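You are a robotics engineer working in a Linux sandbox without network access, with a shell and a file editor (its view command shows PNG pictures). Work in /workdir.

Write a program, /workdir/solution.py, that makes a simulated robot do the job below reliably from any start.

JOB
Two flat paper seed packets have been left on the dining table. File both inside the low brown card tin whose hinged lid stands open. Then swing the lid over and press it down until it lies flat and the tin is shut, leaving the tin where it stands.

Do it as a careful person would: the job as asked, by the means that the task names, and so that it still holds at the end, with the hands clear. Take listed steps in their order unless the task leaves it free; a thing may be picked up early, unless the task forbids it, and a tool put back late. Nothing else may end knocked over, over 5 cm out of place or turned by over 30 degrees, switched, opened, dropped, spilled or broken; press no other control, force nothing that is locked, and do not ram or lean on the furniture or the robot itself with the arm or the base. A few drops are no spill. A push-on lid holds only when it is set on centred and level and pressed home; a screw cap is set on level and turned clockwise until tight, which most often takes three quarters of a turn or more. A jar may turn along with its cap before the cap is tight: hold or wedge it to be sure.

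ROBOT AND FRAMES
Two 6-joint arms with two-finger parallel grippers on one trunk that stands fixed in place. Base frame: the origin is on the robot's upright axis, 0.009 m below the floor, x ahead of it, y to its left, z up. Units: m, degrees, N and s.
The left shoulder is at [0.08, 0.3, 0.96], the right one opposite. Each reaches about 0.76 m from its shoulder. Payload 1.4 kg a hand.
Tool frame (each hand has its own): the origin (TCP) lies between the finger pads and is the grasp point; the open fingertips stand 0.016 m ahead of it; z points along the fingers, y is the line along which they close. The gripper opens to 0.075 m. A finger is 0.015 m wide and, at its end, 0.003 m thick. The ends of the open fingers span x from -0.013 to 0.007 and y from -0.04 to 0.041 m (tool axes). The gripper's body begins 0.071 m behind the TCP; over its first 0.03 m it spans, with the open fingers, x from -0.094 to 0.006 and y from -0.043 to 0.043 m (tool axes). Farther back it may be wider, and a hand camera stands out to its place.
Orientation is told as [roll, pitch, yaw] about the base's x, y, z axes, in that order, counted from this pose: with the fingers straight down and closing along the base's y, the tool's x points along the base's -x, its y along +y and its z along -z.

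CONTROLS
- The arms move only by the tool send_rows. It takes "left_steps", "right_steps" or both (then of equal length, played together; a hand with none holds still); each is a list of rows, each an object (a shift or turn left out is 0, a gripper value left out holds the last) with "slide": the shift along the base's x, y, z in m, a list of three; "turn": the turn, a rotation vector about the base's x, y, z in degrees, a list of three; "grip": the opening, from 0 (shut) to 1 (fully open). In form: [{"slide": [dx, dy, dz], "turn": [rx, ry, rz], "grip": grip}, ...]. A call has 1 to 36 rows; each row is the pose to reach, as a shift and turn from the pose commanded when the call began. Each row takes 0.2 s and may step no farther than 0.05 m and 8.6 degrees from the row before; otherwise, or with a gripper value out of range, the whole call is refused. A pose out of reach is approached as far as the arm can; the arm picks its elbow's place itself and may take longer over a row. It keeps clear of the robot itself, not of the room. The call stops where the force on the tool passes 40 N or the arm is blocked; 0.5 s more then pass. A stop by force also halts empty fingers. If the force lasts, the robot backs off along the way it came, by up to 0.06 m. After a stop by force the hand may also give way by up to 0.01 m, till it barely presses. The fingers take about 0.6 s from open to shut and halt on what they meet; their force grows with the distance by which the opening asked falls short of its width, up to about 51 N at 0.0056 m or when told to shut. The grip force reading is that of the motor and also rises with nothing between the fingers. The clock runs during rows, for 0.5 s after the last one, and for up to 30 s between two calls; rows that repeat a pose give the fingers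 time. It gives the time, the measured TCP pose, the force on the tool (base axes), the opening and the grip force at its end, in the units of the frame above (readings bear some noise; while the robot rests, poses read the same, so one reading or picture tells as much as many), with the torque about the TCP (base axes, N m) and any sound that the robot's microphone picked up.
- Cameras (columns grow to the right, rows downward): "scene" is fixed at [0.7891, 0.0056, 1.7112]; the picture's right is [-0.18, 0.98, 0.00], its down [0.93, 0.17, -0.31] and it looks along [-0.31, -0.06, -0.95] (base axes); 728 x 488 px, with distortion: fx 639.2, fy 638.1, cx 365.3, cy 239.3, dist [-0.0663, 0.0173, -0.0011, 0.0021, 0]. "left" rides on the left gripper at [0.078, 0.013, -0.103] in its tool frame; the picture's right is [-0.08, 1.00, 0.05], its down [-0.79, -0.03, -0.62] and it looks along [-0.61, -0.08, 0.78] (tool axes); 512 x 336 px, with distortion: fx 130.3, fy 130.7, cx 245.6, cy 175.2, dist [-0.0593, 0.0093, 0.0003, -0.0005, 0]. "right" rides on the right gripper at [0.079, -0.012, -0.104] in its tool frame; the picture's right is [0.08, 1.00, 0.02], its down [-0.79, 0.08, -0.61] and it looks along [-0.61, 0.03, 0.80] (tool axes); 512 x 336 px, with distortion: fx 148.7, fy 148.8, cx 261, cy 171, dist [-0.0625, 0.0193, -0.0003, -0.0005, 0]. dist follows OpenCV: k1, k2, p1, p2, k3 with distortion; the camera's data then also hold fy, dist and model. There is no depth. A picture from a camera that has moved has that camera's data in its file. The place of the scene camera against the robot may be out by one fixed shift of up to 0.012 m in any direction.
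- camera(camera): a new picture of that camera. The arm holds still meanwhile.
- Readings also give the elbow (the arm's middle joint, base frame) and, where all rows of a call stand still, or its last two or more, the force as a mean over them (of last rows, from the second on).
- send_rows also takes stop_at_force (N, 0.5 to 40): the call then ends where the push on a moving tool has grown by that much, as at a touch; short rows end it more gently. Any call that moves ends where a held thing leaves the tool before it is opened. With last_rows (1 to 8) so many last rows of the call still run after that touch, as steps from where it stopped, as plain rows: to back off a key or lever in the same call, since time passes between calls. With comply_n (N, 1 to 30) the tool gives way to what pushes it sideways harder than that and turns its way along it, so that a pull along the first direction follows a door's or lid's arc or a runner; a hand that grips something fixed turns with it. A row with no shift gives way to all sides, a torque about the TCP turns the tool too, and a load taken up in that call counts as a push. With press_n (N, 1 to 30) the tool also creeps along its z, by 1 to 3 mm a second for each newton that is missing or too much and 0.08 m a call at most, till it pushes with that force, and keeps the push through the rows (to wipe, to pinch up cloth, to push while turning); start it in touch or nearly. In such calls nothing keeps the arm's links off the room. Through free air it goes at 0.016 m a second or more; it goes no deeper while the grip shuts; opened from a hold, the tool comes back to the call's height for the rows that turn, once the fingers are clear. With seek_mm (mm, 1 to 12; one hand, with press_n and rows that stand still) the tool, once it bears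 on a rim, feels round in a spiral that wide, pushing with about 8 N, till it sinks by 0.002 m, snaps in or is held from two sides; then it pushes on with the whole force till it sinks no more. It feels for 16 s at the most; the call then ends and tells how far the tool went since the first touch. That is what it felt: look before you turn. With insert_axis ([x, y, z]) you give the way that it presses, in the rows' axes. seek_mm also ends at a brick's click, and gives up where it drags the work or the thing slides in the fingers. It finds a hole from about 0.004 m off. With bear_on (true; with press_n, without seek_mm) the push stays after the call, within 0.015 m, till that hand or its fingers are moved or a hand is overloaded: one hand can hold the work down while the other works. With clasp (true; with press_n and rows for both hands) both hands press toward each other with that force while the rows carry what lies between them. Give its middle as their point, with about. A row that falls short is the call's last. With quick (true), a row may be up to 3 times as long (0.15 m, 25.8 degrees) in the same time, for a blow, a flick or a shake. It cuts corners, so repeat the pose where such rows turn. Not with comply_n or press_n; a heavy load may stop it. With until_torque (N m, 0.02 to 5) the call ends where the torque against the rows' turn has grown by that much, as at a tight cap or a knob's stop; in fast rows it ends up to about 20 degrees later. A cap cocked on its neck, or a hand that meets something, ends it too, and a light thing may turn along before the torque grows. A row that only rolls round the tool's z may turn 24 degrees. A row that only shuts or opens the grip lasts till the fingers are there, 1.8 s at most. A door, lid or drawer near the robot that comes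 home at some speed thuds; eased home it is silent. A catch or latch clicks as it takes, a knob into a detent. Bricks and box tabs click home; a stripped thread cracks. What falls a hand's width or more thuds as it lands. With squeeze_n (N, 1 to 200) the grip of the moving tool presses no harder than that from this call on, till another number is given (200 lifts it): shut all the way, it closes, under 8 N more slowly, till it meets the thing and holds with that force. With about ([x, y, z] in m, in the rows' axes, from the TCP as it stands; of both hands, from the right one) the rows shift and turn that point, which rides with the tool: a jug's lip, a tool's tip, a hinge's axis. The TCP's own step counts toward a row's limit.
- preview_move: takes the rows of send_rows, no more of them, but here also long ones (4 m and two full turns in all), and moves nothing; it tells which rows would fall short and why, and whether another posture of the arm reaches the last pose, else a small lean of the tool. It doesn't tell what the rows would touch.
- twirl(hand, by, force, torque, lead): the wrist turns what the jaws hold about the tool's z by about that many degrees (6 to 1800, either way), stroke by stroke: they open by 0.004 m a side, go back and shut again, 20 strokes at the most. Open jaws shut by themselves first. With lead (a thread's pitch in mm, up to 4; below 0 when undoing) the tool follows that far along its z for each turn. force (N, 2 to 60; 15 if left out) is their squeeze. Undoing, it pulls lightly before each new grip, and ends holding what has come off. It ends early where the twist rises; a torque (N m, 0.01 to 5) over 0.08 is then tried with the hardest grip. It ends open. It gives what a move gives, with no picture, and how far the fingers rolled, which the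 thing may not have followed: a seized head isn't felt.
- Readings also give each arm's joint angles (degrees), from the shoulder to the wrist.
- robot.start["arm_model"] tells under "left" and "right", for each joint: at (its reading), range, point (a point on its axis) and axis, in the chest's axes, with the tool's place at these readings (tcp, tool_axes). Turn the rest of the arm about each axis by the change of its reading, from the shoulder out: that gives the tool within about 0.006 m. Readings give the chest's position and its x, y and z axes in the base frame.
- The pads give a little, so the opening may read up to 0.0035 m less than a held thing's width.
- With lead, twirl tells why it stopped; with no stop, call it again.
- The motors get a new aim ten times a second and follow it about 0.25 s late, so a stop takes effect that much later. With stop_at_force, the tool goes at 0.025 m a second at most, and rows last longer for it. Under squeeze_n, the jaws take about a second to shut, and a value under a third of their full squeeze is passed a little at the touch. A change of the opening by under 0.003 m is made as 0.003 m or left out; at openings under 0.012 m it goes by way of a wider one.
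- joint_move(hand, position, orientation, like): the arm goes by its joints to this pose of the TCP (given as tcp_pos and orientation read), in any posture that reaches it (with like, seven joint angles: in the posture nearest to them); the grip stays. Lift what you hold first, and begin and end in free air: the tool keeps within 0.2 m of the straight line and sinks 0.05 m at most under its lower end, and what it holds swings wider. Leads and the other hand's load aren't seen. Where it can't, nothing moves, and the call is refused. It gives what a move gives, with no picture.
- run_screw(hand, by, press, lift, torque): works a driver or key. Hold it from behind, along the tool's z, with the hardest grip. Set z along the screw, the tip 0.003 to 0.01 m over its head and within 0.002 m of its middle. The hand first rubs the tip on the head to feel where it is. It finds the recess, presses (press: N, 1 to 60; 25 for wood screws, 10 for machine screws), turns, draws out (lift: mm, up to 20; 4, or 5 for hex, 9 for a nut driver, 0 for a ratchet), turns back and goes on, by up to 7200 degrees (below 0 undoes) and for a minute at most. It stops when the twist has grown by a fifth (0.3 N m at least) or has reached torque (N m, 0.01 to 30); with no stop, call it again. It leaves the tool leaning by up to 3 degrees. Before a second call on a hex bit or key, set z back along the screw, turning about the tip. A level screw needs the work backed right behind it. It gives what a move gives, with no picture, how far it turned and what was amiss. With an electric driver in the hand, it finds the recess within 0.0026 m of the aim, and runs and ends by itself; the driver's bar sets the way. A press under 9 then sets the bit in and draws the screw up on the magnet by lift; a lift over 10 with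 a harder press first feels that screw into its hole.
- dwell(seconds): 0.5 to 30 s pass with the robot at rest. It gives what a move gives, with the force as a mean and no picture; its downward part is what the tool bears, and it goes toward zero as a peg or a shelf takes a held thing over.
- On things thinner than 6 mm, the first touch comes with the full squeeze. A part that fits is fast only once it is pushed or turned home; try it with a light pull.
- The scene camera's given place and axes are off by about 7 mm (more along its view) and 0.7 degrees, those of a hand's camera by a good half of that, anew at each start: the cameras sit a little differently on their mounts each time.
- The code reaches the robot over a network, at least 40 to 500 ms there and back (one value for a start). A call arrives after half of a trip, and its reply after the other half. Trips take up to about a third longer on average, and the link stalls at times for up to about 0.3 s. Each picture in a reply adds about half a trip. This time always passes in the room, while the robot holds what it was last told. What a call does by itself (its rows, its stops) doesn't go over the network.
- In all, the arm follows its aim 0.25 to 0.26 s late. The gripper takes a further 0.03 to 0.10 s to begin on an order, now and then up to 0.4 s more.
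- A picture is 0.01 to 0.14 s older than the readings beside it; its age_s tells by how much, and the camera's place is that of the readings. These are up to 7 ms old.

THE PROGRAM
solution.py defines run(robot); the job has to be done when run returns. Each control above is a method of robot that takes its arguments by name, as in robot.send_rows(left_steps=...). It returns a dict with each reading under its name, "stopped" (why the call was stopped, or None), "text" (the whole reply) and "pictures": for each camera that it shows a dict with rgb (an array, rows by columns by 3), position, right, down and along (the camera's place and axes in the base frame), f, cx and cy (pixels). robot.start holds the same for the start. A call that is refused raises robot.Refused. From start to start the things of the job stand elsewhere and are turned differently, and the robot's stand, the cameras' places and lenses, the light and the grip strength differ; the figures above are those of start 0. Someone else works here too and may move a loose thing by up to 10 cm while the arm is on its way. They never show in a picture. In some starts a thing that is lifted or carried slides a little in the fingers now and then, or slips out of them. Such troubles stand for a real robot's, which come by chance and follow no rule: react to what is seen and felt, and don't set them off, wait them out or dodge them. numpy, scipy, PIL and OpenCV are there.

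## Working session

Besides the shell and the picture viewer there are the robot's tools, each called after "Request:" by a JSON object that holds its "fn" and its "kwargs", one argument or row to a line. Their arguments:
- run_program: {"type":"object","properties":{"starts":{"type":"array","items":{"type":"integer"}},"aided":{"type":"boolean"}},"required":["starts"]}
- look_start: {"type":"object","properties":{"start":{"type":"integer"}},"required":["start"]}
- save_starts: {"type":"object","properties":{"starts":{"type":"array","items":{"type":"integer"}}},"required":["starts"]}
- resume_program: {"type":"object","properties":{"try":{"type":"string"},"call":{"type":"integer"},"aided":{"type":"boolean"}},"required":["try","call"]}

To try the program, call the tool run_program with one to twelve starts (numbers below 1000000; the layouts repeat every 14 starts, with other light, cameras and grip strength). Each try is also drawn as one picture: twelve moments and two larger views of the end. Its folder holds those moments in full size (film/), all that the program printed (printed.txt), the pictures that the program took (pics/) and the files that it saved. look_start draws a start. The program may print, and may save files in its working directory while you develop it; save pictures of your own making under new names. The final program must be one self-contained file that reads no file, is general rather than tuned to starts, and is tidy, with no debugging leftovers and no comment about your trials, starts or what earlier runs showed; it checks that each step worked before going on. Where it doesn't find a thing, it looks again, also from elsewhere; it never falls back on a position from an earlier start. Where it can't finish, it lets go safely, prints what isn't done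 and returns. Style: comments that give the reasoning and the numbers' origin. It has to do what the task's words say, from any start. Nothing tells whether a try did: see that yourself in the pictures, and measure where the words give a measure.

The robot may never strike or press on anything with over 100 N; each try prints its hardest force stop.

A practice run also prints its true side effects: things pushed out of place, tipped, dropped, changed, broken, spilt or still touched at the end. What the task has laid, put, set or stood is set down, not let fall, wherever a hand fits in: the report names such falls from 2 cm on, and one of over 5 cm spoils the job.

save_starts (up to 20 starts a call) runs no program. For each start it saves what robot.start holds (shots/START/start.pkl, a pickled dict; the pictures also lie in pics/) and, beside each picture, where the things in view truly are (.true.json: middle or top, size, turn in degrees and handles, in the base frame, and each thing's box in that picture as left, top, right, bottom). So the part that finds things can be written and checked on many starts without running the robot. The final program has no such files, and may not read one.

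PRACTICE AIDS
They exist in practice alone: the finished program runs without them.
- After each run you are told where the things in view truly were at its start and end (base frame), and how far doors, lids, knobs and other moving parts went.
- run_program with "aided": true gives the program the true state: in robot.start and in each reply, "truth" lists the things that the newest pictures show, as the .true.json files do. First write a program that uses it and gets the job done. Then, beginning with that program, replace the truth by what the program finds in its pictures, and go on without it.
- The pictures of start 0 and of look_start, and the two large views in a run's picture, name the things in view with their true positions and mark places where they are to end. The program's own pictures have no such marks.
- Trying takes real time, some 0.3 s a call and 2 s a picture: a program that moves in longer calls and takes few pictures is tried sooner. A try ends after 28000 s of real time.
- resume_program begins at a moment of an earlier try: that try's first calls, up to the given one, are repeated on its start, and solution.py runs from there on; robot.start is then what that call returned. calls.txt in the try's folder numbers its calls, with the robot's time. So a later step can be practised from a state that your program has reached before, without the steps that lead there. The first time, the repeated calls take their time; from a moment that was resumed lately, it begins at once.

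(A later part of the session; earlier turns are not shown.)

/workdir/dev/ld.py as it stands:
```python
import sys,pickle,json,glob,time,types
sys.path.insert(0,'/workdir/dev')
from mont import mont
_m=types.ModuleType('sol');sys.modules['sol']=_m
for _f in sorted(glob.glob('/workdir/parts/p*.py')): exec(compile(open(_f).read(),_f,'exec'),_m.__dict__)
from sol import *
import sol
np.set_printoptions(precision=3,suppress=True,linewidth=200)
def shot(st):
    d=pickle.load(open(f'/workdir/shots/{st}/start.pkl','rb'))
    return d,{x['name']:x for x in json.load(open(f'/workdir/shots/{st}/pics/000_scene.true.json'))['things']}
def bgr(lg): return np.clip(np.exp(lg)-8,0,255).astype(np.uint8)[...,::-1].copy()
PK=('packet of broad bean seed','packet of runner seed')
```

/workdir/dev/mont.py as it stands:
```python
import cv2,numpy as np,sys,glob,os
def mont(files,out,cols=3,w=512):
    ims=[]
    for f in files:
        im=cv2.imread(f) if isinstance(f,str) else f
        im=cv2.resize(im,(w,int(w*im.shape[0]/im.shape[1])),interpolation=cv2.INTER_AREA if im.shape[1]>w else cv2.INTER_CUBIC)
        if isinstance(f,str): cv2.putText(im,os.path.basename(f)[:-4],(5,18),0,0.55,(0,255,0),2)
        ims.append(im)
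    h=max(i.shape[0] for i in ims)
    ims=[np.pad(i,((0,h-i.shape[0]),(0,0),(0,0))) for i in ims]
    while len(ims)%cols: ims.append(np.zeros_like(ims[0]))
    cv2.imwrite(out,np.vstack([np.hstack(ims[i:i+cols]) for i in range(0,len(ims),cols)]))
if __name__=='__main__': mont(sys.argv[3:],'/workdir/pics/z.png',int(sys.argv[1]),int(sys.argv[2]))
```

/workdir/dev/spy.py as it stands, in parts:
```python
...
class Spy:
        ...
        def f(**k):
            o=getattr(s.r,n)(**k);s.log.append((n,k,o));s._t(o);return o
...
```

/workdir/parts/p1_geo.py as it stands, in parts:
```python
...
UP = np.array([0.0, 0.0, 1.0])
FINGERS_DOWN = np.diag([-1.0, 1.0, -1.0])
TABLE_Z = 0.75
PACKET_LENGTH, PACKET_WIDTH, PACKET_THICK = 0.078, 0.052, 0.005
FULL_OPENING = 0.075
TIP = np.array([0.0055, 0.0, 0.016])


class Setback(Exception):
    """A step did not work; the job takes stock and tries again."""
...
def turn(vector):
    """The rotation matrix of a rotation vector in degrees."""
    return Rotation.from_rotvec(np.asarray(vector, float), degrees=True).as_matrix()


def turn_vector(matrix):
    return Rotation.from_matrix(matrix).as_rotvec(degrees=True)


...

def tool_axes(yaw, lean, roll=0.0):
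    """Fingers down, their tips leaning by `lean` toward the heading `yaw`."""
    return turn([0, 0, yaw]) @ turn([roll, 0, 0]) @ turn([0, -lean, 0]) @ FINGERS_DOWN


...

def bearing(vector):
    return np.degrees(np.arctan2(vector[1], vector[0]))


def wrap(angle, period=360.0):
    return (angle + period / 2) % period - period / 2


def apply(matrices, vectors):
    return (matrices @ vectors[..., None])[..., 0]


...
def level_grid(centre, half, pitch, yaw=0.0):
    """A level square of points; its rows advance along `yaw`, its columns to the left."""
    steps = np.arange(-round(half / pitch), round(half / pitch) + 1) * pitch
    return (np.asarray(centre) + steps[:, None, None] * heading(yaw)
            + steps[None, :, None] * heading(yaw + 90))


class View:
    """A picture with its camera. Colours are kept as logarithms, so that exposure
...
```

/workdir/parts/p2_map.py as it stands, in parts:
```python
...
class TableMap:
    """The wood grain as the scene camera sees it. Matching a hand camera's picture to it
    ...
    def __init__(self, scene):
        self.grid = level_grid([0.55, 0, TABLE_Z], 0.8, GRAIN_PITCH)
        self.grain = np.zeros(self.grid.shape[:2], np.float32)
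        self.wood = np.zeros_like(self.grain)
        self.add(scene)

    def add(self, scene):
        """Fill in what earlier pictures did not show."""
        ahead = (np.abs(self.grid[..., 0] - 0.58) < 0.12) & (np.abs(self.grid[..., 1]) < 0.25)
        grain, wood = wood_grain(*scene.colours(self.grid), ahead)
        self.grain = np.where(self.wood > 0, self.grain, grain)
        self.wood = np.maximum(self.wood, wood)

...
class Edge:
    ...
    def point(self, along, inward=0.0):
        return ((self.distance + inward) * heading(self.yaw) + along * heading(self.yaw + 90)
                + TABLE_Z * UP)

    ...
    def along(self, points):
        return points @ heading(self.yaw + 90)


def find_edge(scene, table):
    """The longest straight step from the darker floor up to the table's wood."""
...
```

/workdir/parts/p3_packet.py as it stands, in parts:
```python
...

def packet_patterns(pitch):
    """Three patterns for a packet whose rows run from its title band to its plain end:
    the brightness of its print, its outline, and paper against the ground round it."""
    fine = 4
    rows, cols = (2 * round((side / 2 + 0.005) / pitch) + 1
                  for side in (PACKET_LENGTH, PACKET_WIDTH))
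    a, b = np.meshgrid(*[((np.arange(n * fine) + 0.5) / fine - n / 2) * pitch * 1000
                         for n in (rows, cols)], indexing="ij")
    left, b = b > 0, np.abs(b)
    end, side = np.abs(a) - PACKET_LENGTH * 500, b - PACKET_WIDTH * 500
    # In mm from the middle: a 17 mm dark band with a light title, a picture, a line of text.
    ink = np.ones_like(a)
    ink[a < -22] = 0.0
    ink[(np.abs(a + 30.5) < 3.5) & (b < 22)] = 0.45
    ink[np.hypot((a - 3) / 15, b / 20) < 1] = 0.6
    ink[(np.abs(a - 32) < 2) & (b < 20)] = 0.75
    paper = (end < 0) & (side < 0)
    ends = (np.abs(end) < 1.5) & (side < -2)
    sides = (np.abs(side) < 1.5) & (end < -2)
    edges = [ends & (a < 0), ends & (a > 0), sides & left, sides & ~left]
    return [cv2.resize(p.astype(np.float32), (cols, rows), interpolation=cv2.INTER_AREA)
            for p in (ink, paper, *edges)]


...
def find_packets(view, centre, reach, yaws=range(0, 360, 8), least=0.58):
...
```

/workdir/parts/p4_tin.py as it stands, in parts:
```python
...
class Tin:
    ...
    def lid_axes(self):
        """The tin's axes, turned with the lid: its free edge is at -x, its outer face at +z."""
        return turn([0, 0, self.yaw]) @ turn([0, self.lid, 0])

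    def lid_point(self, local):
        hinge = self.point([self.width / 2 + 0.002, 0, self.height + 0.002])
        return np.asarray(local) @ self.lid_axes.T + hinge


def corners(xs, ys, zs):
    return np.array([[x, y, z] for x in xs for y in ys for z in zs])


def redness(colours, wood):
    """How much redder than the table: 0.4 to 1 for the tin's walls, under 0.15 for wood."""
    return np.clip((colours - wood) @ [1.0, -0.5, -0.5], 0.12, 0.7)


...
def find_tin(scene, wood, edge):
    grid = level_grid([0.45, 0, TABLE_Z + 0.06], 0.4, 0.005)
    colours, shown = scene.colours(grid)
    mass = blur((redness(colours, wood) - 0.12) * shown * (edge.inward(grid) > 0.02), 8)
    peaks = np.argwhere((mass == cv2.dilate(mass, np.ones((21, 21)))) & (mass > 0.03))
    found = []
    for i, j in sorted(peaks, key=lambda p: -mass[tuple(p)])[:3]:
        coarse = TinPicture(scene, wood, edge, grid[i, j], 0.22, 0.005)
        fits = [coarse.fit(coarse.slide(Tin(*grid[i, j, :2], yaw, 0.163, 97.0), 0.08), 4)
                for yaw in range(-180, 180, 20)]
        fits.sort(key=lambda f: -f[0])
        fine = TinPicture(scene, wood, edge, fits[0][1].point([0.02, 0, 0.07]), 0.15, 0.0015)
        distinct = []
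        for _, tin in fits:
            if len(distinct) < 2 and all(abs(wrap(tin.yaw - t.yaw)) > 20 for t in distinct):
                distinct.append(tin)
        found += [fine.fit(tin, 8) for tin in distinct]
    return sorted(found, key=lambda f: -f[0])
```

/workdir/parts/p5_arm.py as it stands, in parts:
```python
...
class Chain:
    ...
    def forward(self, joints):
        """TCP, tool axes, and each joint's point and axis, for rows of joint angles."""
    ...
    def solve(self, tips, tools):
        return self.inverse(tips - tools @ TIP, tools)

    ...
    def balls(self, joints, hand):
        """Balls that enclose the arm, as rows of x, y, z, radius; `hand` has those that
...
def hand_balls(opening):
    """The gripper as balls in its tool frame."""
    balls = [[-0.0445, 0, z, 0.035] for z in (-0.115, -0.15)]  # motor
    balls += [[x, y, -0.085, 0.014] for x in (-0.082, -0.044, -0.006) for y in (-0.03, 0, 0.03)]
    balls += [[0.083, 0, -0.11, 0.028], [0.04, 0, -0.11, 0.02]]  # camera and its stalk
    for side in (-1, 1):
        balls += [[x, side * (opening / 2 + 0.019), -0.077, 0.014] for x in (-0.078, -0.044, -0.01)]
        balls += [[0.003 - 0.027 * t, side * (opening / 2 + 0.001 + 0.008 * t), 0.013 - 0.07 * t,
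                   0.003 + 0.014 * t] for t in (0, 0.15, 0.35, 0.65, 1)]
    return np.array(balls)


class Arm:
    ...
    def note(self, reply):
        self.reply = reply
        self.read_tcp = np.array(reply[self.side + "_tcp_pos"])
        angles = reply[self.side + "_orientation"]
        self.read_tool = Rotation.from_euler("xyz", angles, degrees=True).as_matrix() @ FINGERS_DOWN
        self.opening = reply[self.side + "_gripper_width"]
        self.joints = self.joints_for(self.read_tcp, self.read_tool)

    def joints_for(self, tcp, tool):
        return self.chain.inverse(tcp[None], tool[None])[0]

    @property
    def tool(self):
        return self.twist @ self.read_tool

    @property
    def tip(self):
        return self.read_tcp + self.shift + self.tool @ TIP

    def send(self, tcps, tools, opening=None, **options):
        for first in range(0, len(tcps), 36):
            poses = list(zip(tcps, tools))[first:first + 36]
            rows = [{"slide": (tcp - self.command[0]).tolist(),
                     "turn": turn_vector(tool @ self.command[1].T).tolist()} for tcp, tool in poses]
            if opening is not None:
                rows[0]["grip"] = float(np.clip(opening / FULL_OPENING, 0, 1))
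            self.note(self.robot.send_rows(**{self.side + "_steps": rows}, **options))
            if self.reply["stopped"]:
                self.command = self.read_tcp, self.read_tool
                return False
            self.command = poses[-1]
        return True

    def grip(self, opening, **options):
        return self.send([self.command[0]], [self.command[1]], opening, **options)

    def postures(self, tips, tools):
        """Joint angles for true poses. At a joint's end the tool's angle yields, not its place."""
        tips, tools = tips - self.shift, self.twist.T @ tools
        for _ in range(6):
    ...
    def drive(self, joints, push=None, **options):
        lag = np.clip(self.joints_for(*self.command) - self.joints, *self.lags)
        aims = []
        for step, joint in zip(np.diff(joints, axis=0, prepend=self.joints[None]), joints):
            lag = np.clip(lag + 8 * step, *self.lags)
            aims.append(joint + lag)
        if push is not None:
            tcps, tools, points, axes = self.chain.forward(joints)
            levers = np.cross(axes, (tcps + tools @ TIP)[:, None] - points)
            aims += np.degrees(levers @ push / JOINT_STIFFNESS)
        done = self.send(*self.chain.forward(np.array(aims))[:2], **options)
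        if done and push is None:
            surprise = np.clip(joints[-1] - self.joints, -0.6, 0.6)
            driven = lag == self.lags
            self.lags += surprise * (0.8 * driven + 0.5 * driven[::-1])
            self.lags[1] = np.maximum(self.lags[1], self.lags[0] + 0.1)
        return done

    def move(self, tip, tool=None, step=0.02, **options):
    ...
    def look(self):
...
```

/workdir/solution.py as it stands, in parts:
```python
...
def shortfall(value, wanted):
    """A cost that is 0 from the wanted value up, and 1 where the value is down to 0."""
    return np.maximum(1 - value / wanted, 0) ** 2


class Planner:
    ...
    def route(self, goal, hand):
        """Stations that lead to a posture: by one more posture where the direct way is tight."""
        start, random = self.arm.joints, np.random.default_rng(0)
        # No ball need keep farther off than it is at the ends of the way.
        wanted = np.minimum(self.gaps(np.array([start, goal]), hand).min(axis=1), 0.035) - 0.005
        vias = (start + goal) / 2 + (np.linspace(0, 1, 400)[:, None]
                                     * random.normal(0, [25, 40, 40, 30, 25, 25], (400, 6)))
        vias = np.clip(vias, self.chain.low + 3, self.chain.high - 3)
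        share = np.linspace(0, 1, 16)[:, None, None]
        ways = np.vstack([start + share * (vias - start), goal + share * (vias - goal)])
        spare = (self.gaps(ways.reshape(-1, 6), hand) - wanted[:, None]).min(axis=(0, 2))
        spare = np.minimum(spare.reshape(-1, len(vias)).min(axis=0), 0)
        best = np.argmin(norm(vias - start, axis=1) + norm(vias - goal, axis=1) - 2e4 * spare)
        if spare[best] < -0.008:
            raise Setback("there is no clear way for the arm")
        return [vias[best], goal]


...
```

```bash
cd /workdir && cat > dev/k6.py <<'E'
from ld import *
ims=[]
for run in ('010_start5','010_start13'):
    L=pickle.load(open(f'/workdir/runs/{run}/log.pkl','rb'))
    class R:
        start=L[0][2]
        def camera(s,camera): return cur
    M=TableMap(View(R.start['pictures']['scene']));a=Arm(R(),'right',M)
    for i,(n,k,o) in enumerate(L):
        if n=='send_rows': a.note(o)
        if n=='camera' and k['camera']=='right':
            cur=o;v=a.look();P=find_packets(v,a.tip*[1,1,0]+0.755*UP,0.03,least=0.2)
            T=[x for x in o['truth'] if 'runner' in x['name']]
            print(i,a.opening,M.dbg,[(round(p.score,2),int(p.yaw)) for p in P[:3]],(P[0].centre-T[0]['centre'])[:2]*1000 if T and P else '',T[0]['yaw'] if T else '',a.shift*1000,turn_vector(a.twist))
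            if a.opening<0.05 and len(ims)<8: ims.append(bgr(v.log))
mont(ims[1::2],'/workdir/pics/z.png',4,450)
E
python dev/k6.py
```

```text
2 0.075 (134, 134) [(0.7, 46)] [  2.834 -12.213] 136.0 [  2.836 -14.154   0.806] [1.391 2.585 0.157]
4 0.075 (109, 109) [(0.67, 46)] [  3.147 -12.02 ] 136.0 [  2.992 -15.317   1.502] [1.167 2.747 0.313]
6 0.075 (100, 100) [(0.63, 46)] [  2.879 -12.082] 136.0 [  3.235 -15.743   1.309] [1.011 2.857 0.435]
9 0.03 (85, 85) [(0.49, 46)] [  2.801 -12.038] 136.0 [  3.074 -15.785   1.199] [1.031 2.73  0.291]Traceback (most recent call last):
  File "/workdir/dev/k6.py", line 14, in <module>
    print(i,a.opening,M.dbg,[(round(p.score,2),int(p.yaw)) for p in P[:3]],(P[0].centre-T[0]['centre'])[:2]*1000 if T and P else '',T[0]['yaw'] if T else '',a.shift*1000,turn_vector(a.twist))
                                                                                                                                    ~~~~^^^^^^^
KeyError: 'yaw'
```

View /workdir/pics/z.png

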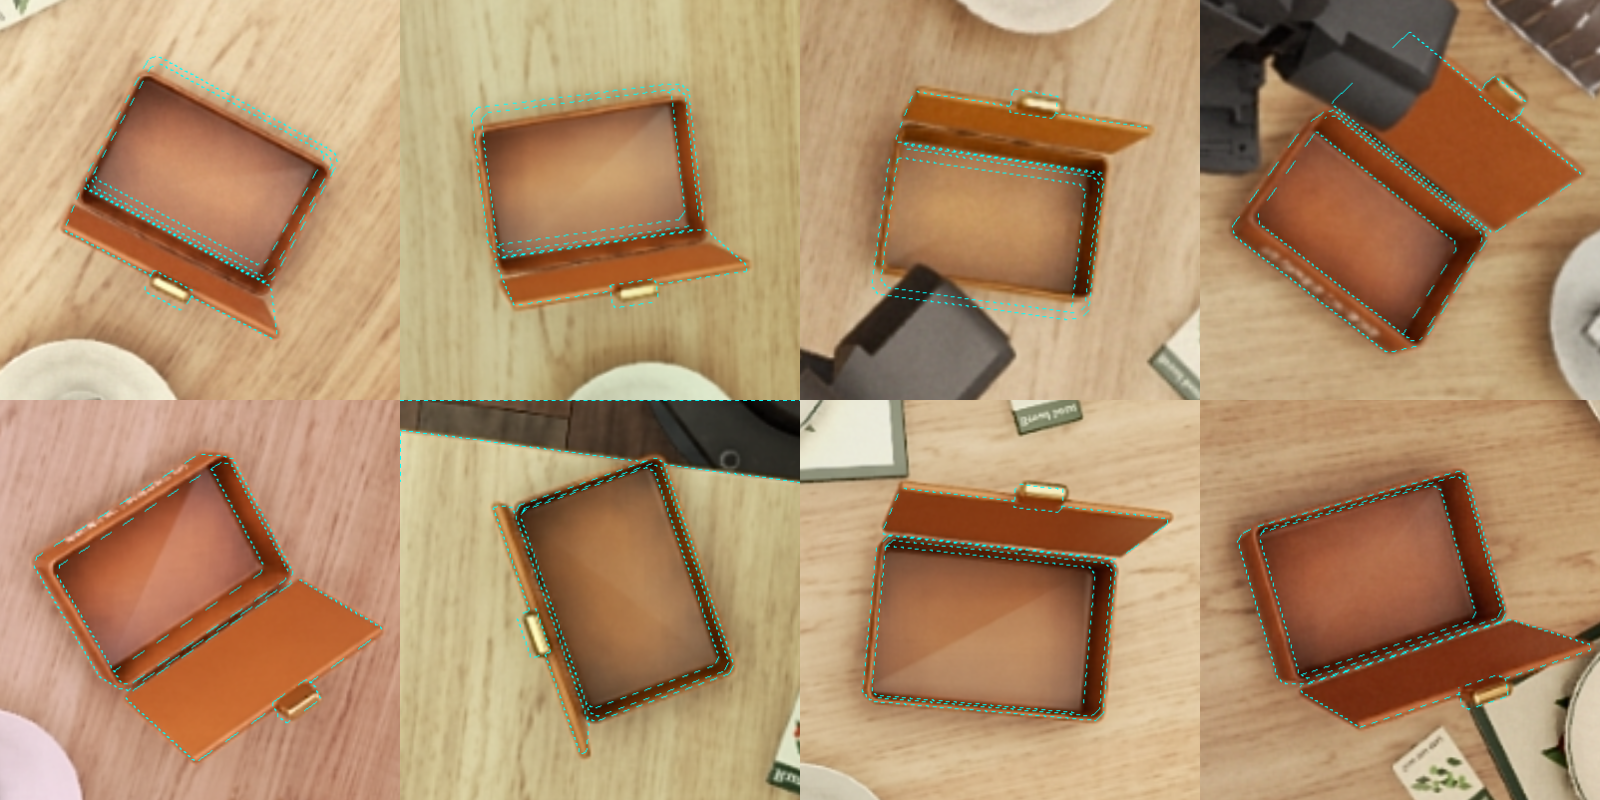

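```bash
cd /workdir && sed -i "s/T\[0\]\['yaw'\]/T[0].get('yaw')/" dev/k6.py && python dev/k6.py
```

```text
2 0.075 (134, 134) [(0.7, 46)] [  2.834 -12.213] 136.0 [  2.836 -14.154   0.806] [1.391 2.585 0.157]
4 0.075 (109, 109) [(0.67, 46)] [  3.147 -12.02 ] 136.0 [  2.992 -15.317   1.502] [1.167 2.747 0.313]
6 0.075 (100, 100) [(0.63, 46)] [  2.879 -12.082] 136.0 [  3.235 -15.743   1.309] [1.011 2.857 0.435]
9 0.03 (85, 85) [(0.49, 46)] [  2.801 -12.038] 136.0 [  3.074 -15.785   1.199] [1.031 2.73  0.291]
11 0.03 (69, 69) [(0.37, 46)] [  4.153 -11.672] None [  3.163 -15.911   1.832] [1.111 2.728 0.212]
13 0.03 (64, 64) [(0.37, 350)] [  4.689 -11.794] None [  3.63  -14.117   2.693] [0.842 3.16  0.21 ]
15 0.03 (60, 60) [(0.39, 351)] [  4.7   -12.606] None [  4.108 -14.524   2.625] [0.811 3.181 0.201]
19 0.0747 (75, 75) [(0.74, 351)] [  3.939 -11.733] None [  4.142 -13.827   1.217] [0.848 2.883 0.114]
2 0.075 (111, 112) [(0.76, 224)] [25.186 12.299] -46.0 [24.362  8.257 -8.245] [0.148 0.758 0.117]
4 0.075 (102, 102) [(0.74, 223)] [24.261 12.599] -46.0 [23.216 11.071 -9.828] [0.319 0.77  0.432]
6 0.075 (91, 91) [(0.74, 224)] [23.743 12.354] -46.0 [23.528 11.078 -8.766] [0.336 0.669 0.418]
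9 0.0302 (91, 95) [(0.62, 224)] [24.58  12.056] -46.0 [24.018  8.013 -8.596] [0.042 0.821 0.154]
11 0.0302 (82, 82) [(0.52, 224), (0.32, 171)] [25.366 11.061] None [24.114  7.619 -8.196] [0.026 0.758 0.033]
13 0.0302 (94, 94) [(0.55, 187)] [24.171 12.465] None [23.96  11.485 -8.763] [0.143 0.732 0.541]
15 0.0302 (87, 87) [(0.57, 186)] [23.437 12.098] None [23.158 11.743 -9.027] [0.119 0.66  0.384]
19 0.075 (101, 101) [(0.73, 186)] [22.926 12.008] None [22.568 11.763 -8.579] [0.132 0.549 0.419]
```

```bash
cd /workdir && python - <<'E'
s=open('parts/p4_tin.py').read()
s=s.replace("turn([0, 0, self.yaw]) @ turn([0, self.lid, 0])","turn([0, 0, self.yaw]) @ turn(np.multiply.outer(self.lid, [0, 1, 0]))")
s=s.replace('''    def lid_point(self, local):
        hinge = self.point([self.width / 2 + 0.002, 0, self.height + 0.002])
        return np.asarray(local) @ self.lid_axes.T + hinge
''','''    @property
    def hinge(self):
        return self.point([self.width / 2 + 0.002, 0, self.height + 0.002])

    def lid_point(self, local):
        return apply(self.lid_axes, np.asarray(local)) + self.hinge

    def outside(self, points):
        """How far points lie outside the walls, seen from above; negative inside them."""
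        half = np.array([self.width, self.length]) / 2
        return box_gap(((points - self.point([0, 0, 0])) @ turn([0, 0, self.yaw]))[..., :2], -half, half)
''')
s=s.replace('''    return sorted(found, key=lambda f: -f[0])
''','''    return max(found, key=lambda f: f[0], default=(0.0, None))
''')
i=s.index('def corners');j=s.index('def redness')
s=s[:i]+s[j:]
open('parts/p4_tin.py','w').write(s)

s=open('parts/p1_geo.py').read()
i=s.index('def tool_axes');j=s.index('def bearing')
s=s[:i]+'''def tool_axes(yaw, pitch, spin):
    """Fingers along a heading and pitched down (90: straight down). At a spin of 0 or 180
    their tips are level with each other, at 90 or -90 one lies over the other."""
    angles = np.stack(np.broadcast_arrays(yaw, pitch - 90, -spin), axis=-1)
    tools = Rotation.from_euler("ZYZ", angles.reshape(-1, 3), degrees=True).as_matrix()
    return tools.reshape(angles.shape + (3,)) @ FINGERS_DOWN


def heading(yaw):
    return np.stack([np.cos(np.radians(yaw)), np.sin(np.radians(yaw)), 0.0 * yaw], axis=-1)


def corners(xs, ys, zs):
    return np.array([[x, y, z] for x in xs for y in ys for z in zs])


def box_gap(points, low, high):
    """Distance from a box, negative inside it."""
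    out = np.maximum(low - points, points - high)
    return norm(np.maximum(out, 0), axis=-1) + np.minimum(out.max(axis=-1), 0)


'''+s[j:]
open('parts/p1_geo.py','w').write(s)

s=open('parts/p3_packet.py').read()
s=s.replace('''def packet_patterns''','''def packet_outline(centre, yaw):
    """The corners of a packet and the middles of its sides."""
    local = np.delete(corners((-0.5, 0, 0.5), (-0.5, 0, 0.5), (1,)), 4, axis=0)
    return local @ np.stack(np.broadcast_arrays(
        PACKET_LENGTH * heading(yaw), PACKET_WIDTH * heading(yaw + 90), centre), axis=-2)


def packet_patterns''')
open('parts/p3_packet.py','w').write(s)

s=open('parts/p2_map.py').read()
s=s.replace('''        return ((self.distance + inward) * heading(self.yaw) + along * heading(self.yaw + 90)
                + TABLE_Z * UP)''','''        return (np.multiply.outer(self.distance + inward, heading(self.yaw))
                + np.multiply.outer(along, heading(self.yaw + 90)) + TABLE_Z * UP)''')
s=s.replace('''        self.add(scene)
''','''        self.add(scene)
        self.colour = np.median(scene.colours(level_grid([0.55, 0, TABLE_Z], 0.2, 0.005))[0], axis=(0, 1))
''')
open('parts/p2_map.py','w').write(s)

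s=open('parts/p5_arm.py').read()
i=s.index('    def send(');j=s.index('    def grip(')
s=s[:i]+'''    def send(self, tcps, tools, opening=None, **options):
        """Command these poses, in rows and calls no longer than the robot takes."""
        poses = [self.command]
        for tcp, tool in zip(tcps, tools):
            way, rotation = poses[-1][0] - tcp, turn_vector(poses[-1][1] @ tool.T)
            count = int(max(norm(way) / 0.045, norm(rotation) / 8)) + 1
            poses += [(tcp + k * way, turn(k * rotation) @ tool) for k in np.arange(count)[::-1] / count]
        for first in range(1, len(poses), 36):
            part = poses[first:first + 36]
            rows = [{"slide": (tcp - self.command[0]).tolist(),
                     "turn": turn_vector(tool @ self.command[1].T).tolist()} for tcp, tool in part]
            if opening is not None:
                rows[0]["grip"] = opening / FULL_OPENING
            self.note(self.robot.send_rows(**{self.side + "_steps": rows}, **options))
            if self.reply["stopped"]:
                self.command = self.read_tcp, self.read_tool
                raise Setback(self.reply["stopped"])
            self.command = part[-1]

'''+s[j:]
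s=s.replace('''        done = self.send(*self.chain.forward(np.array(aims))[:2], **options)
        if done and push is None:''','''        aims = np.clip(aims, self.chain.low, self.chain.high)
        self.send(*self.chain.forward(aims)[:2], **options)
        if push is None:''').replace('''        return done
''','')
open('parts/p5_arm.py','w').write(s)
E
cat > parts/p6_plan.py <<'E'


# ---------------------------------------------------------------- planning

RANDOM = np.random.default_rng(0)
CLUTTER_HEIGHT = 0.07   # bowls, plates and racks
OVERHANG_INWARD = 0.013  # a packet's middle stays this far on the table, so that it cannot tip
PRESS_OFFSET = 0.009    # the sliding fingers bear this far behind the middle, over the table
SLIDE_OPENING, PINCH_OPENING, RELEASE_OPENING = 0.03, 0.05, 0.02


class Clutter:
    """Where the table bears other things than the tin and the packets."""

    def __init__(self, scene, wood, edge, packets, arms):
        self.grid = level_grid([0.55, 0, TABLE_Z + CLUTTER_HEIGHT / 2], 0.6, 0.005)
        colours, shown = scene.colours(self.grid)
        # China, cloth and metal are all much less yellow than the wood.
        other = shown & ((colours - wood) @ [1, 0, -1] < -0.2) & (edge.inward(self.grid) > 0.1)
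        rays = self.grid - scene.position
        rays /= norm(rays, axis=2, keepdims=True)
        known = [(p.centre, 0.04) for p in packets] + [ball for arm in arms for ball in arm.bulk()]
        for centre, radius in known:
            other &= norm(np.cross(rays, centre - scene.position), axis=2) > radius + 0.02
        other = cv2.morphologyEx(np.uint8(other), cv2.MORPH_OPEN, np.ones((3, 3)))
        self.distance = cv2.distanceTransform(1 - other, cv2.DIST_L2, 3) * 0.005

    def gap(self, points):
        cells = np.clip((points - self.grid[0, 0])[..., :2] / 0.005, 0, len(self.grid) - 1).astype(int)
        # Seen aslant, a thing's top and foot lie up to 0.02 m from where the grid puts them.
        return np.maximum(self.distance[cells[..., 0], cells[..., 1]] - 0.02,
                          points[..., 2] - TABLE_Z - CLUTTER_HEIGHT)


def shortfall(value, wanted):
    """A cost that is 0 from the wanted value up, and 1 where the value is down to 0."""
    return np.maximum(1 - value / wanted, 0) ** 2


@dataclass
class Plan:
    cost: float  # BARRED or more if it cannot be carried out
    arm: Arm
    tips: np.ndarray
    tools: np.ndarray


BARRED = 10.0


class Planner:
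    """Chooses one arm's poses and ways among the table, the tin and the robot itself."""

    def __init__(self, arm, other, edge, tin, clutter):
        self.arm, self.chain, self.other = arm, arm.chain, other.bulk()
        self.edge, self.tin, self.clutter = edge, tin, clutter

    def gaps(self, joints, hand, tin):
        """For each posture and ball, the gaps to table, walls, lid, robot and clutter."""
        read, radii = self.chain.balls(joints.reshape(-1, 6), hand)
        read = read.reshape(joints.shape[:-1] + (-1, 3))
        points = read + self.arm.shift
        height = points[..., 2] - TABLE_Z
        table = box_gap(np.stack([self.edge.inward(points), height], axis=-1), [0, -1], [2, 0])
        walls = np.hypot(tin.outside(points) + 0.002, np.maximum(height - tin.height, 0)) - 0.002
        lid = box_gap((points - tin.hinge) @ tin.lid_axes,
                      [-tin.width - 0.012, -tin.length / 2, -0.003], [0, tin.length / 2, 0.003])
        # The arms' mounting plate, the column and mast, and the unseen room at either side.
        robot = np.minimum(box_gap(read, [-0.08, -0.43, 0.82], [0.16, 0.43, 0.865]),
                           np.minimum(norm(read[..., :2], axis=-1) - 0.07, 0.65 - np.abs(read[..., 1])))
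        for centre, radius in self.other:
            robot = np.minimum(robot, norm(read - centre, axis=-1) - radius)
        return np.array([table, walls, lid, robot - 0.005, self.clutter.gap(points)]) - radii

    def route(self, goal, hand):
        """Stations that lead to a posture: by one more posture where the direct way is tight."""
        start = self.arm.joints
        # No ball need keep farther off than it is at the ends of the way.
        wanted = np.minimum(self.gaps(np.array([start, goal]), hand, self.tin).min(axis=1), 0.035) - 0.005
        vias = (start + goal) / 2 + (np.linspace(0, 1, 400)[:, None]
                                     * RANDOM.normal(0, [25, 40, 40, 30, 25, 25], (400, 6)))
        vias = np.clip(vias, self.chain.low + 3, self.chain.high - 3)
        share = np.linspace(0, 1, 16)[:, None, None]
        ways = np.vstack([start + share * (vias - start), goal + share * (vias - goal)])
        spare = np.minimum((self.gaps(ways, hand, self.tin) - wanted[:, None, None]).min(axis=(0, 1, 3)), 0)
        best = np.argmin(norm(vias - start, axis=1) + norm(vias - goal, axis=1) - 2e4 * spare)
        if spare[best] < -0.008:
            raise Setback("there is no clear way for the arm")
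        return [vias[best], goal]

    def choose(self, design, ranges, hand, tin=None, wanted=(0.015, 0.02, 0.025, 0.025, 0.01)):
        """Random search for the best series of poses. `design` turns columns of values from
        `ranges` into tips, tool axes and a cost; tight gaps and joints near their ends add to it."""
        def rate(values):
            tips, tools, costs = design(*values.T[..., None])
            tools = np.broadcast_to(tools, tips.shape + (3,))
            joints = self.chain.solve(tips.reshape(-1, 3) - self.arm.shift, tools.reshape(-1, 3, 3))
            joints = joints.reshape(len(values), -1, 6)
            slack = self.chain.slack(joints).min(axis=1)
            costs = costs.ravel() + shortfall(slack, 12) + 3 * BARRED * (slack < 3)
            if slack.max() >= 3:
                gaps = self.gaps(joints[slack >= 3], hand, tin or self.tin).min(axis=(2, 3)).T
                costs[slack >= 3] += (np.minimum(shortfall(gaps, wanted), [5, 5, 5, 5, 1]).sum(axis=1)
                                      + BARRED * (gaps[:, :4].min(axis=1) < 0.002))
            return costs, tips, tools

        low, high = np.array(ranges, float).T
        values = RANDOM.uniform(low, high, (6000, len(low)))
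        for spread in (0.08, 0.04, 0.02, 0.01):
            best = values[np.argsort(rate(values)[0])[:30]]
            near = np.repeat(best, 20, axis=0) + RANDOM.normal(0, spread * (high - low), (600, len(low)))
            values = np.vstack([best, np.clip(near, low, high)])
        costs, tips, tools = rate(values)
        best = costs.argmin()
        self.dbg = values[best]
        return Plan(costs[best], self.arm, tips[best], tools[best])

    def sight(self, target):
        """A pose from which the hand's camera looks steeply down on a place."""
        ray = np.array([-0.37, 0, 0.93])  # in the picture, and in front of the fingers

        def design(yaw, pitch, spin, distance):
            tools = tool_axes(yaw, pitch, spin)
            eye = target - distance[..., None] * (tools @ ray)
            sides = (np.stack(np.broadcast_arrays(eye, target)) - self.tin.hinge) @ self.tin.lid_axes[:, 2]
            return (eye + tools @ (TIP - CAMERA), tools,
                    2 * (1 + (tools @ ray)[..., 2]) + (sides[0] * sides[1] < 0))

        return self.choose(design, [(-180, 180), (20, 90), (-180, 180), (0.22, 0.3)],
                           hand_balls(FULL_OPENING))

    def slide(self, packet, along):
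        """Over the packet, onto it, by a way point to the edge, and out over the edge."""
        edge, share = self.edge, np.array([0, 0, 0.25, 0.5, 0.75, 1, 1])
        goals = edge.point(along, np.array([0.045, OVERHANG_INWARD])) + PACKET_THICK * UP
        if norm(packet.centre - goals[1]) < 0.035 and abs(wrap(edge.yaw - packet.yaw, 180)) < 30:
            goals[0] = edge.point(along, max(edge.inward(packet.centre), 0.025)) + PACKET_THICK * UP

        def design(yaw, first_pitch, last_pitch, flip, sense, dx, dy, late):
            bend = np.stack([dx, dy, 0 * dx], axis=-1) * (1 - np.abs(2 * share - 1))[:, None]
            centres = packet.centre + share[:, None] * (goals[0] - packet.centre) + bend
            centres[:, -1] = goals[1]
            turned = ((edge.yaw - packet.yaw) % 180 - 180 * (sense > 0))
            to_turn = turned * (1 - share ** np.exp(late))
            tips = centres + PRESS_OFFSET * heading(edge.yaw - to_turn)
            tips[:, 0] += 0.06 * UP
            pitch = first_pitch + share * (last_pitch - first_pitch)
            outline = packet_outline(centres, edge.yaw - to_turn)[:, 2:]
            cost = (norm(np.diff(centres, axis=1), axis=2).sum(axis=1)
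                    + 0.4 * (((90 - pitch) / 45) ** 2).mean(axis=1)
                    + (0.4 * (turned / 180) ** 2 + 0.01 * late ** 2)[:, 0]
                    + shortfall(self.tin.outside(outline).min(axis=(1, 2)), 0.02)
                    + shortfall(self.clutter.gap(outline).min(axis=2) + 0.04, 0.05).mean(axis=1)
                    + shortfall(edge.inward(centres[:, 2:-1]).min(axis=1), 0.03))
            return tips, tool_axes(yaw + turned - to_turn, pitch, 180 * (flip > 0)), cost

        hand = hand_balls(FULL_OPENING)
        return self.choose(design, [(-180, 180), (40, 90), (60, 100), (-2, 1), (-1, 1),
                                    (-0.12, 0.12), (-0.12, 0.12), (-1, 1)], hand[hand[:, 2] < -0.02])

    def pinch(self, packet, places):
        """Over the table, over and then beside the overhanging end, round it, and up with it."""
        edge, now = self.edge, self.edge.along(packet.centre)
        inward, sideways = heading(edge.yaw), heading(edge.yaw + 90)

        def design(along, yaw, pitch, roll, side, hover):
            tools = tool_axes(edge.yaw + yaw, pitch, np.sign(side) * (90 + roll))
            grasp = edge.point(along, -0.006) + 0.008 * UP
            beside = grasp - 0.045 * heading(edge.yaw + yaw) - 0.008 * inward
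            tips = np.hstack([grasp + hover[..., None] * inward + 0.1 * UP, beside + 0.06 * UP,
                              beside, grasp, grasp + 0.04 * UP])
            # Jaws that are not level tilt the packet; its far end would dig this deep into the table.
            normal = tools[..., 1] / tools[..., 2:, 1]
            dig = np.maximum(0.06 * normal @ inward + PACKET_WIDTH / 2 * np.abs(normal @ sideways), 0)
            lane = edge.point(now + np.linspace(0.2, 1, 5) * (along - now), 0.045)
            cost = ((dig / 0.06) ** 2 + 0.5 * (normal[..., :2] ** 2).sum(axis=-1) + np.abs(along - now)
                    + 0.2 * shortfall(hover, 0.1)
                    + 3 * shortfall(self.tin.outside(lane).min(axis=1, keepdims=True), 0.09))
            return tips, tools, cost

        hand = hand_balls(PINCH_OPENING)
        return self.choose(design, [places, (-95, 95), (8, 50), (-25, 25), (-1, 1), (0.02, 0.1)],
                           hand[hand[:, 2] < -0.02])

    def lay(self, outline, end):
        """Over the tin, down till the held packet meets the floor, back off it, and up."""
        tin = self.tin

        def design(yaw, pitch, spin, x, y):
            tools = tool_axes(yaw, pitch, spin)
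            points = (outline - TIP) @ tools.swapaxes(-1, -2)
            middle = points.mean(axis=2)
            drop = middle[..., 2] - points[..., 2].min(axis=2)
            down = tin.point(np.stack([x, y, 0.007 + drop], axis=-1)) - middle
            back = down - 0.03 * tools[..., 2]
            tips = np.hstack([down + (tin.height + 0.025) * UP, down + 0.03 * UP, down, back, back + 0.05 * UP])
            inside = -tin.outside(down[:, :, None] + points).max(axis=2) - 0.003
            print_up = np.cross(points[:, :, 5] - points[:, :, 0], points[:, :, 2] - points[:, :, 0])[..., 2]
            cost = (0.5 * (drop / 0.03) ** 2 + shortfall(inside, 0.02) + (print_up < 0.001)
                    + 0.2 * ((y - end * 0.03) / 0.03) ** 2)
            return tips, tools, cost

        return self.choose(design, [(-180, 180), (30, 90), (-180, 180), (-0.015, 0.015), (-0.04, 0.04)],
                           hand_balls(RELEASE_OPENING))

    def swing_lid(self):
        """Behind the lid with shut fingers, and round with it till it is nearly down."""
        tin = replace(self.tin, lid=np.r_[self.tin.lid, self.tin.lid, np.linspace(self.tin.lid, 20, 5)])
        share = np.r_[0, 0, np.linspace(0, 1, 5)]

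        def design(yaw, pitch, spin, radius, y, steeper):
            tools = tool_axes(yaw, pitch + share * steeper, spin)
            tips = tin.lid_point(np.stack([-radius, y, LID_STANDOFF + 0 * y], axis=-1))
            tips[:, :2] += np.array([[0.05], [0.025]]) * (0.4 * UP - tools[:, :2, :, 2])
            return tips, tools, 3 * (tin.width - radius) + np.abs(y) + 0.05 * (steeper / 30) ** 2

        side = tin.length / 2 - 0.022
        return self.choose(design, [(-180, 180), (0, 90), (-180, 180), (0.06, tin.width - 0.018),
                                    (-side, side), (0, 30)], hand_balls(0), tin,
                           (0.02, 0.02, LID_STANDOFF - 0.006, 0.025, 0.01))

    def press_lid(self):
        """Over the lid's free edge, and on it."""
        tin = replace(self.tin, lid=0.0)
        spot = tin.lid_point([0.011 - tin.width, 0, 0.003])

        def design(yaw, pitch, spin):
            tools = tool_axes(yaw, pitch, spin)
            _, _, points, axes = self.chain.forward(self.chain.solve(spot - self.arm.shift, tools[:, 0]))
            # The soft wrist bends least where the push passes close by its axes.
            levers = np.cross(axes, spot - points)[:, 3:, 2]
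            tips = np.tile(spot + np.array([[0.07], [0.02]]) * UP, (len(tools), 1, 1))
            return tips, tools, ((levers / 0.15) ** 2).sum(axis=1)

        plan = self.choose(design, [(-180, 180), (35, 90), (-180, 180)], hand_balls(0), tin,
                           (0.02, 0.015, 0.015, 0.025, 0.01))
        plan.tips[1] = spot
        return plan
E
python - <<'E'
s=open('/workdir/parts/p6_plan.py').read()
s=s.replace('SLIDE_OPENING, PINCH','LID_STANDOFF = 0.022\nSLIDE_OPENING, PINCH')
open('/workdir/parts/p6_plan.py','w').write(s)
s=open('/workdir/parts/p1_geo.py').read()
s=s.replace('TIP = np.array([0.0055, 0.0, 0.016])','TIP = np.array([0.0055, 0.0, 0.016])\nCAMERA = np.array([0.083, 0.0, -0.107])')
open('/workdir/parts/p1_geo.py','w').write(s)
s=open('/workdir/parts/p5_arm.py').read()
s=s.replace('[0.083, 0, -0.11, 0.028]','[*CAMERA, 0.028]')
s=s.replace('''    def send(''','''    def bulk(self):
        """A few large balls round the arm as it stands."""
        centres, radii = self.chain.balls(self.joints[None], np.array([[-0.01, 0, -0.07, 0.12]]))
        return list(zip(centres[0], radii))

    def send(''')
open('/workdir/parts/p5_arm.py','w').write(s)
E
cat > dev/t_pl.py <<'E'
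from ld import *
class R: pass
def setup(st):
    d,T=shot(st);v=View(d['pictures']['scene']);M=TableMap(v);e=find_edge(v,M)
    t=find_tin(v,M.colour,e)[1];r=R();r.start=d
    A=[Arm(r,s,M) for s in ('left','right')]
    P=find_packets(v,[0.5,0,0.755],0.36,least=0.52)[:2]
    C=Clutter(v,M.colour,e,P,A)
    for a in A: a.joints=np.array([0,5,88,87,90,0.])
    return v,e,t,A,P,C
if __name__=='__main__':
  for st in map(int,sys.argv[1:]):
    v,e,t,A,P,C=setup(st);out=['== %d edge %.0f %.2f tin %.2f %.2f %.0f'%(st,e.yaw,e.distance,t.x,t.y,t.yaw)];t0=time.time()
    PL=[Planner(a,o,e,t,C) for a,o in (A,A[::-1])]
    def both(tag,f):
        r=[f(p) for p in PL];k=int(r[1].cost<r[0].cost)
        out.append('%s %s %.2f(%.1f) %s'%(tag,'LR'[k],r[k].cost,r[1-k].cost,' '.join('%.0f'%x if abs(x)>2 else '%.2f'%x for x in PL[k].dbg[:5])));return r[k],PL[k]
    for p in P:
        pl,pp=both('\n  pinch@%.2f'%e.along(p.centre),lambda q:q.pinch(p,(e.ends[0]+0.03,e.ends[1]-0.03)))
        al=e.along(pl.tips[3]);both('slide',lambda q:q.slide(p,al))
        o=(packet_outline(e.point(al,0.013)+0.008*UP,e.yaw)-pl.tips[3])@pl.tools[3]*[1,0,1]+TIP
        r=pp.lay(o,0);out.append('lay %.2f %s'%(r.cost,pp.dbg[:3].round()))
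    both('\n  lid',lambda q:q.swing_lid());both('press',lambda q:q.press_lid());both('sight',lambda q:q.sight(t.point([0,0,0])))
    print(' | '.join(out),round(time.time()-t0))
E
export OMP_NUM_THREADS=1 OPENBLAS_NUM_THREADS=1; python dev/t_pl.py 0 1 2 3 4 5 6 > /tmp/a.txt 2>&1 & python dev/t_pl.py 7 8 9 10 11 12 13 > /tmp/b.txt 2>&1; wait; cat /tmp/a.txt /tmp/b.txt
```

```text
== 0 edge -1 0.36 tin 0.64 -0.01 105 | 
  pinch@-0.25 L 0.10(0.2) -0.25 -84 19 3 0.67 | slide R 0.24(34.2) 7 73 95 -1.55 -0.56 | lay 0.77 [ 7. 30. 48.] | 
  pinch@0.19 R 0.11(0.3) 0.22 84 18 4 -0.55 | slide L 0.29(34.3) -93 89 89 0.35 0.73 | lay 0.63 [ 72.  40. -68.] | 
  lid L 0.05(0.1) -41 20 -59 0.10 0.00 | press R 0.82(1.4) 20 48 -0.78 | sight R 0.06(0.1) 65 61 153 0.28 4
== 1 edge 5 0.37 tin 0.64 0.05 -90 | 
  pinch@0.17 R 0.07(0.2) 0.17 83 16 3 -0.09 | slide L 0.14(31.3) -69 90 90 -1.40 -0.23 | lay 0.76 [  6.  30. -50.] | 
  pinch@-0.13 L 0.17(0.3) -0.26 -83 15 2 0.30 | slide R 0.25(34.3) -77 90 90 -1.19 -0.24 | lay 0.57 [-57.  49.  80.] | 
  lid R 0.06(0.1) 41 7 65 0.09 0.00 | press L 0.62(1.5) -19 52 0.18 | sight L 0.04(0.1) -65 62 -157 0.28 4
== 2 edge 1 0.30 tin 0.54 -0.02 -5 | 
  pinch@0.22 R 0.40(0.6) 0.22 95 31 -9 -0.61 | slide L 0.09(11.4) -108 90 90 0.71 -0.22 | lay 0.22 [  4.  62. -82.] | 
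  lid R 0.09(0.1) 83 10 52 0.09 -0.03 | press R 0.03(0.1) 45 73 -1.91 | sight R -0.00(-0.0) -32 68 -180 0.26 3
== 3 edge -7 0.30 tin 0.55 -0.17 -54 | 
  pinch@-0.11 L 0.44(0.7) -0.11 -94 26 -13 0.64 | slide R 0.14(0.3) 91 90 91 -0.90 0.13 | lay 0.46 [-53.  44.  62.] | 
  pinch@0.21 L 0.15(0.4) 0.26 -79 9 12 0.09 | slide L 0.30(34.3) -6 68 89 -1.44 -0.22 | lay 0.49 [-49.  47.  79.] | 
  lid R 0.05(12.4) 63 20 125 0.09 0.00 | press R 0.00(0.8) 5 78 -3 | sight R -0.00(0.1) -54 68 -180 0.26 5
== 4 edge -5 0.40 tin 0.63 -0.06 -2 | 
  pinch@0.20 R 0.06(0.1) 0.20 83 17 3 -0.31 | slide L 0.06(31.1) 8 90 90 -1.26 -0.59 | lay 0.44 [  3.  49. -78.] | 
  pinch@-0.22 L 0.03(0.4) -0.22 -77 13 6 0.99 | slide R 0.32(34.3) 4 62 94 -1.57 -0.25 | lay 0.65 [-9. 30. 54.] | 
  lid R 0.67(11.1) 59 0.98 92 0.08 -0.06 | press R 0.30(0.8) 22 61 -0.02 | sight R 0.02(0.1) -22 64 -162 0.27 4
== 5 edge -5 0.33 tin 0.55 -0.07 80 | 
  pinch@0.14 R 0.36(0.6) 0.27 89 28 -2.00 -0.43 | slide L 0.43(34.3) -11 62 100 -0.30 0.67 | lay 0.30 [ 50.  55. -86.] | 
  pinch@-0.23 L 0.27(0.4) -0.22 -91 26 -8 1.00 | slide R 0.18(34.2) -8 88 91 -1.94 0.40 | lay 0.61 [-3. 44. 53.] | 
  lid L 0.05(0.1) -63 36 -68 0.10 0.00 | press R 0.03(0.7) 1.86 73 1.93 | sight R -0.00(0.0) 95 68 180 0.22 4
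== 6 edge -3 0.35 tin 0.56 0.00 64 | 
  pinch@-0.12 L 0.15(0.3) -0.14 -88 19 -3 0.61 | slide R 0.13(0.3) -34 90 90 -0.52 -0.65 | lay 0.67 [11. 44. 55.] | 
  pinch@0.13 R 0.22(0.3) 0.14 90 21 -8 -0.35 | slide L 0.18(0.2) 12 68 73 -0.66 0.25 | lay 0.26 [ 46.  62. -91.] | 
  lid L 0.05(0.3) -55 27 -62 0.09 -0.00 | press R 0.14(0.3) 30 67 -1.17 | sight L -0.00(0.0) 27 67 176 0.23 5
== 7 edge -41 0.25 tin 0.44 -0.03 23 | 
  pinch@0.10 L 0.65(4.8) 0.05 -88 39 -25 -1.00 | slide R 0.21(1.1) -48 86 100 -0.51 0.45 | lay 0.35 [-14.  60. -80.] | 
  pinch@0.47 L 0.03(0.2) 0.47 -18 8 -0.24 -0.45 | slide L 0.13(34.1) -30 72 77 -1.86 -1.00 | lay 0.59 [-38.  30. -24.] | 
  lid L 0.06(0.3) -81 8 -41 0.09 0.00 | press L 0.00(0.0) -42 79 1.09 | sight R -0.00(-0.0) -24 68 -180 0.29 5
== 8 edge -1 0.30 tin 0.52 -0.10 -107 | 
  pinch@-0.24 L 0.43(0.6) -0.21 -95 31 -10 0.17 | slide R 0.18(13.2) -31 89 69 -1.47 -0.39 | lay 0.41 [-82.  54.  70.] | 
  pinch@0.11 R 0.49(0.6) 0.23 95 32 -8 -1.00 | slide L 0.23(12.0) 51 90 87 0.08 0.98 | lay 0.45 [-39.  57. -57.] | 
  lid R 0.05(0.1) 51 20 40 0.09 -0.00 | press R 0.04(0.4) 22 72 0.65 | sight R -0.00(0.0) -40 68 -180 0.26 5
== 9 edge 4 0.30 tin 0.55 -0.11 116 | 
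  pinch@-0.20 L 0.43(0.6) -0.26 -94 32 -3 0.70 | slide R 0.10(34.1) -70 90 89 -1.83 0.44 | lay 2.17 [-16.  42.  28.] | 
  pinch@0.22 R 0.37(0.7) 0.22 95 29 -10 -0.58 | slide L 0.26(34.3) 60 87 93 1.00 -0.15 | lay 0.94 [ 71.  34. -54.] | 
  lid L 0.05(0.1) -51 25 -85 0.09 -0.00 | press R 0.06(1.2) 9 71 1.03 | sight R -0.00(0.2) 95 68 180 0.23 5
== 10 edge -5 0.31 tin 0.53 -0.10 -11 | 
  pinch@-0.29 L 0.46(0.8) -0.23 -93 31 -8 0.27 | slide R 0.31(34.3) 8 90 90 -0.78 0.18 | lay 0.40 [-38.  55.  64.] | 
  pinch@0.14 L 0.26(0.4) 0.30 -77 13 15 0.14 | slide L 0.25(34.2) 71 90 90 -1.07 0.19 | lay 0.58 [-24.  52.  75.] | 
  lid R 0.09(0.3) 76 21 101 0.08 0.00 | press R 0.00(0.3) 37 79 3 | sight R -0.00(0.0) -48 68 -180 0.25 4
== 11 edge 5 0.37 tin 0.53 0.07 14 | 
  pinch@-0.14 L 0.16(0.3) -0.24 -84 16 3 0.60 | slide R 0.29(34.2) 33 66 93 -1.76 -0.67 | lay 0.34 [ 20.  66. 102.] | 
  pinch@0.16 R 0.12(0.3) 0.16 82 18 0.76 -0.45 | slide L 1.03(34.3) 13 65 90 -1.40 -0.02 | lay 0.43 [ 22.  57. -83.] | 
  lid L 0.08(0.8) -79 10 -89 0.09 0.00 | press L 0.00(0.2) -17 79 4 | sight L -0.00(0.0) 40 68 180 0.25 4
== 12 edge -6 0.33 tin 0.58 -0.07 72 | 
  pinch@-0.20 L 0.25(0.6) -0.19 -91 24 -7 0.18 | slide R 0.24(34.2) 66 90 90 -0.48 0.32 | lay 0.66 [-16.  30.  49.] | 
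  pinch@0.13 R 0.39(0.6) 0.14 95 28 -13 -0.96 | slide L 0.09(0.2) -107 90 89 0.26 -0.70 | lay 0.23 [ 51.  61. -82.] | 
  lid L 0.05(0.1) -52 17 -28 0.09 0.00 | press R 0.09(0.9) 21 69 -0.28 | sight R -0.00(0.0) 84 68 178 0.26 5
== 13 edge 4 0.40 tin 0.61 0.04 76 | 
  pinch@-0.25 L 0.05(0.1) -0.25 -81 12 8 0.59 | slide R 0.09(34.1) 85 90 90 -1.76 0.87 | lay 0.69 [-9. 31. 51.] | 
  pinch@0.14 R 0.11(0.4) 0.18 82 14 5 -0.44 | slide L 0.10(34.1) -129 89 85 -0.32 -0.78 | lay 0.33 [  39.   63. -104.] | 
  lid L 0.05(0.3) -34 14 -90 0.10 -0.00 | press R 0.55(0.6) 29 54 -1.45 | sight L 0.02(0.0) 20 65 162 0.26 4
```

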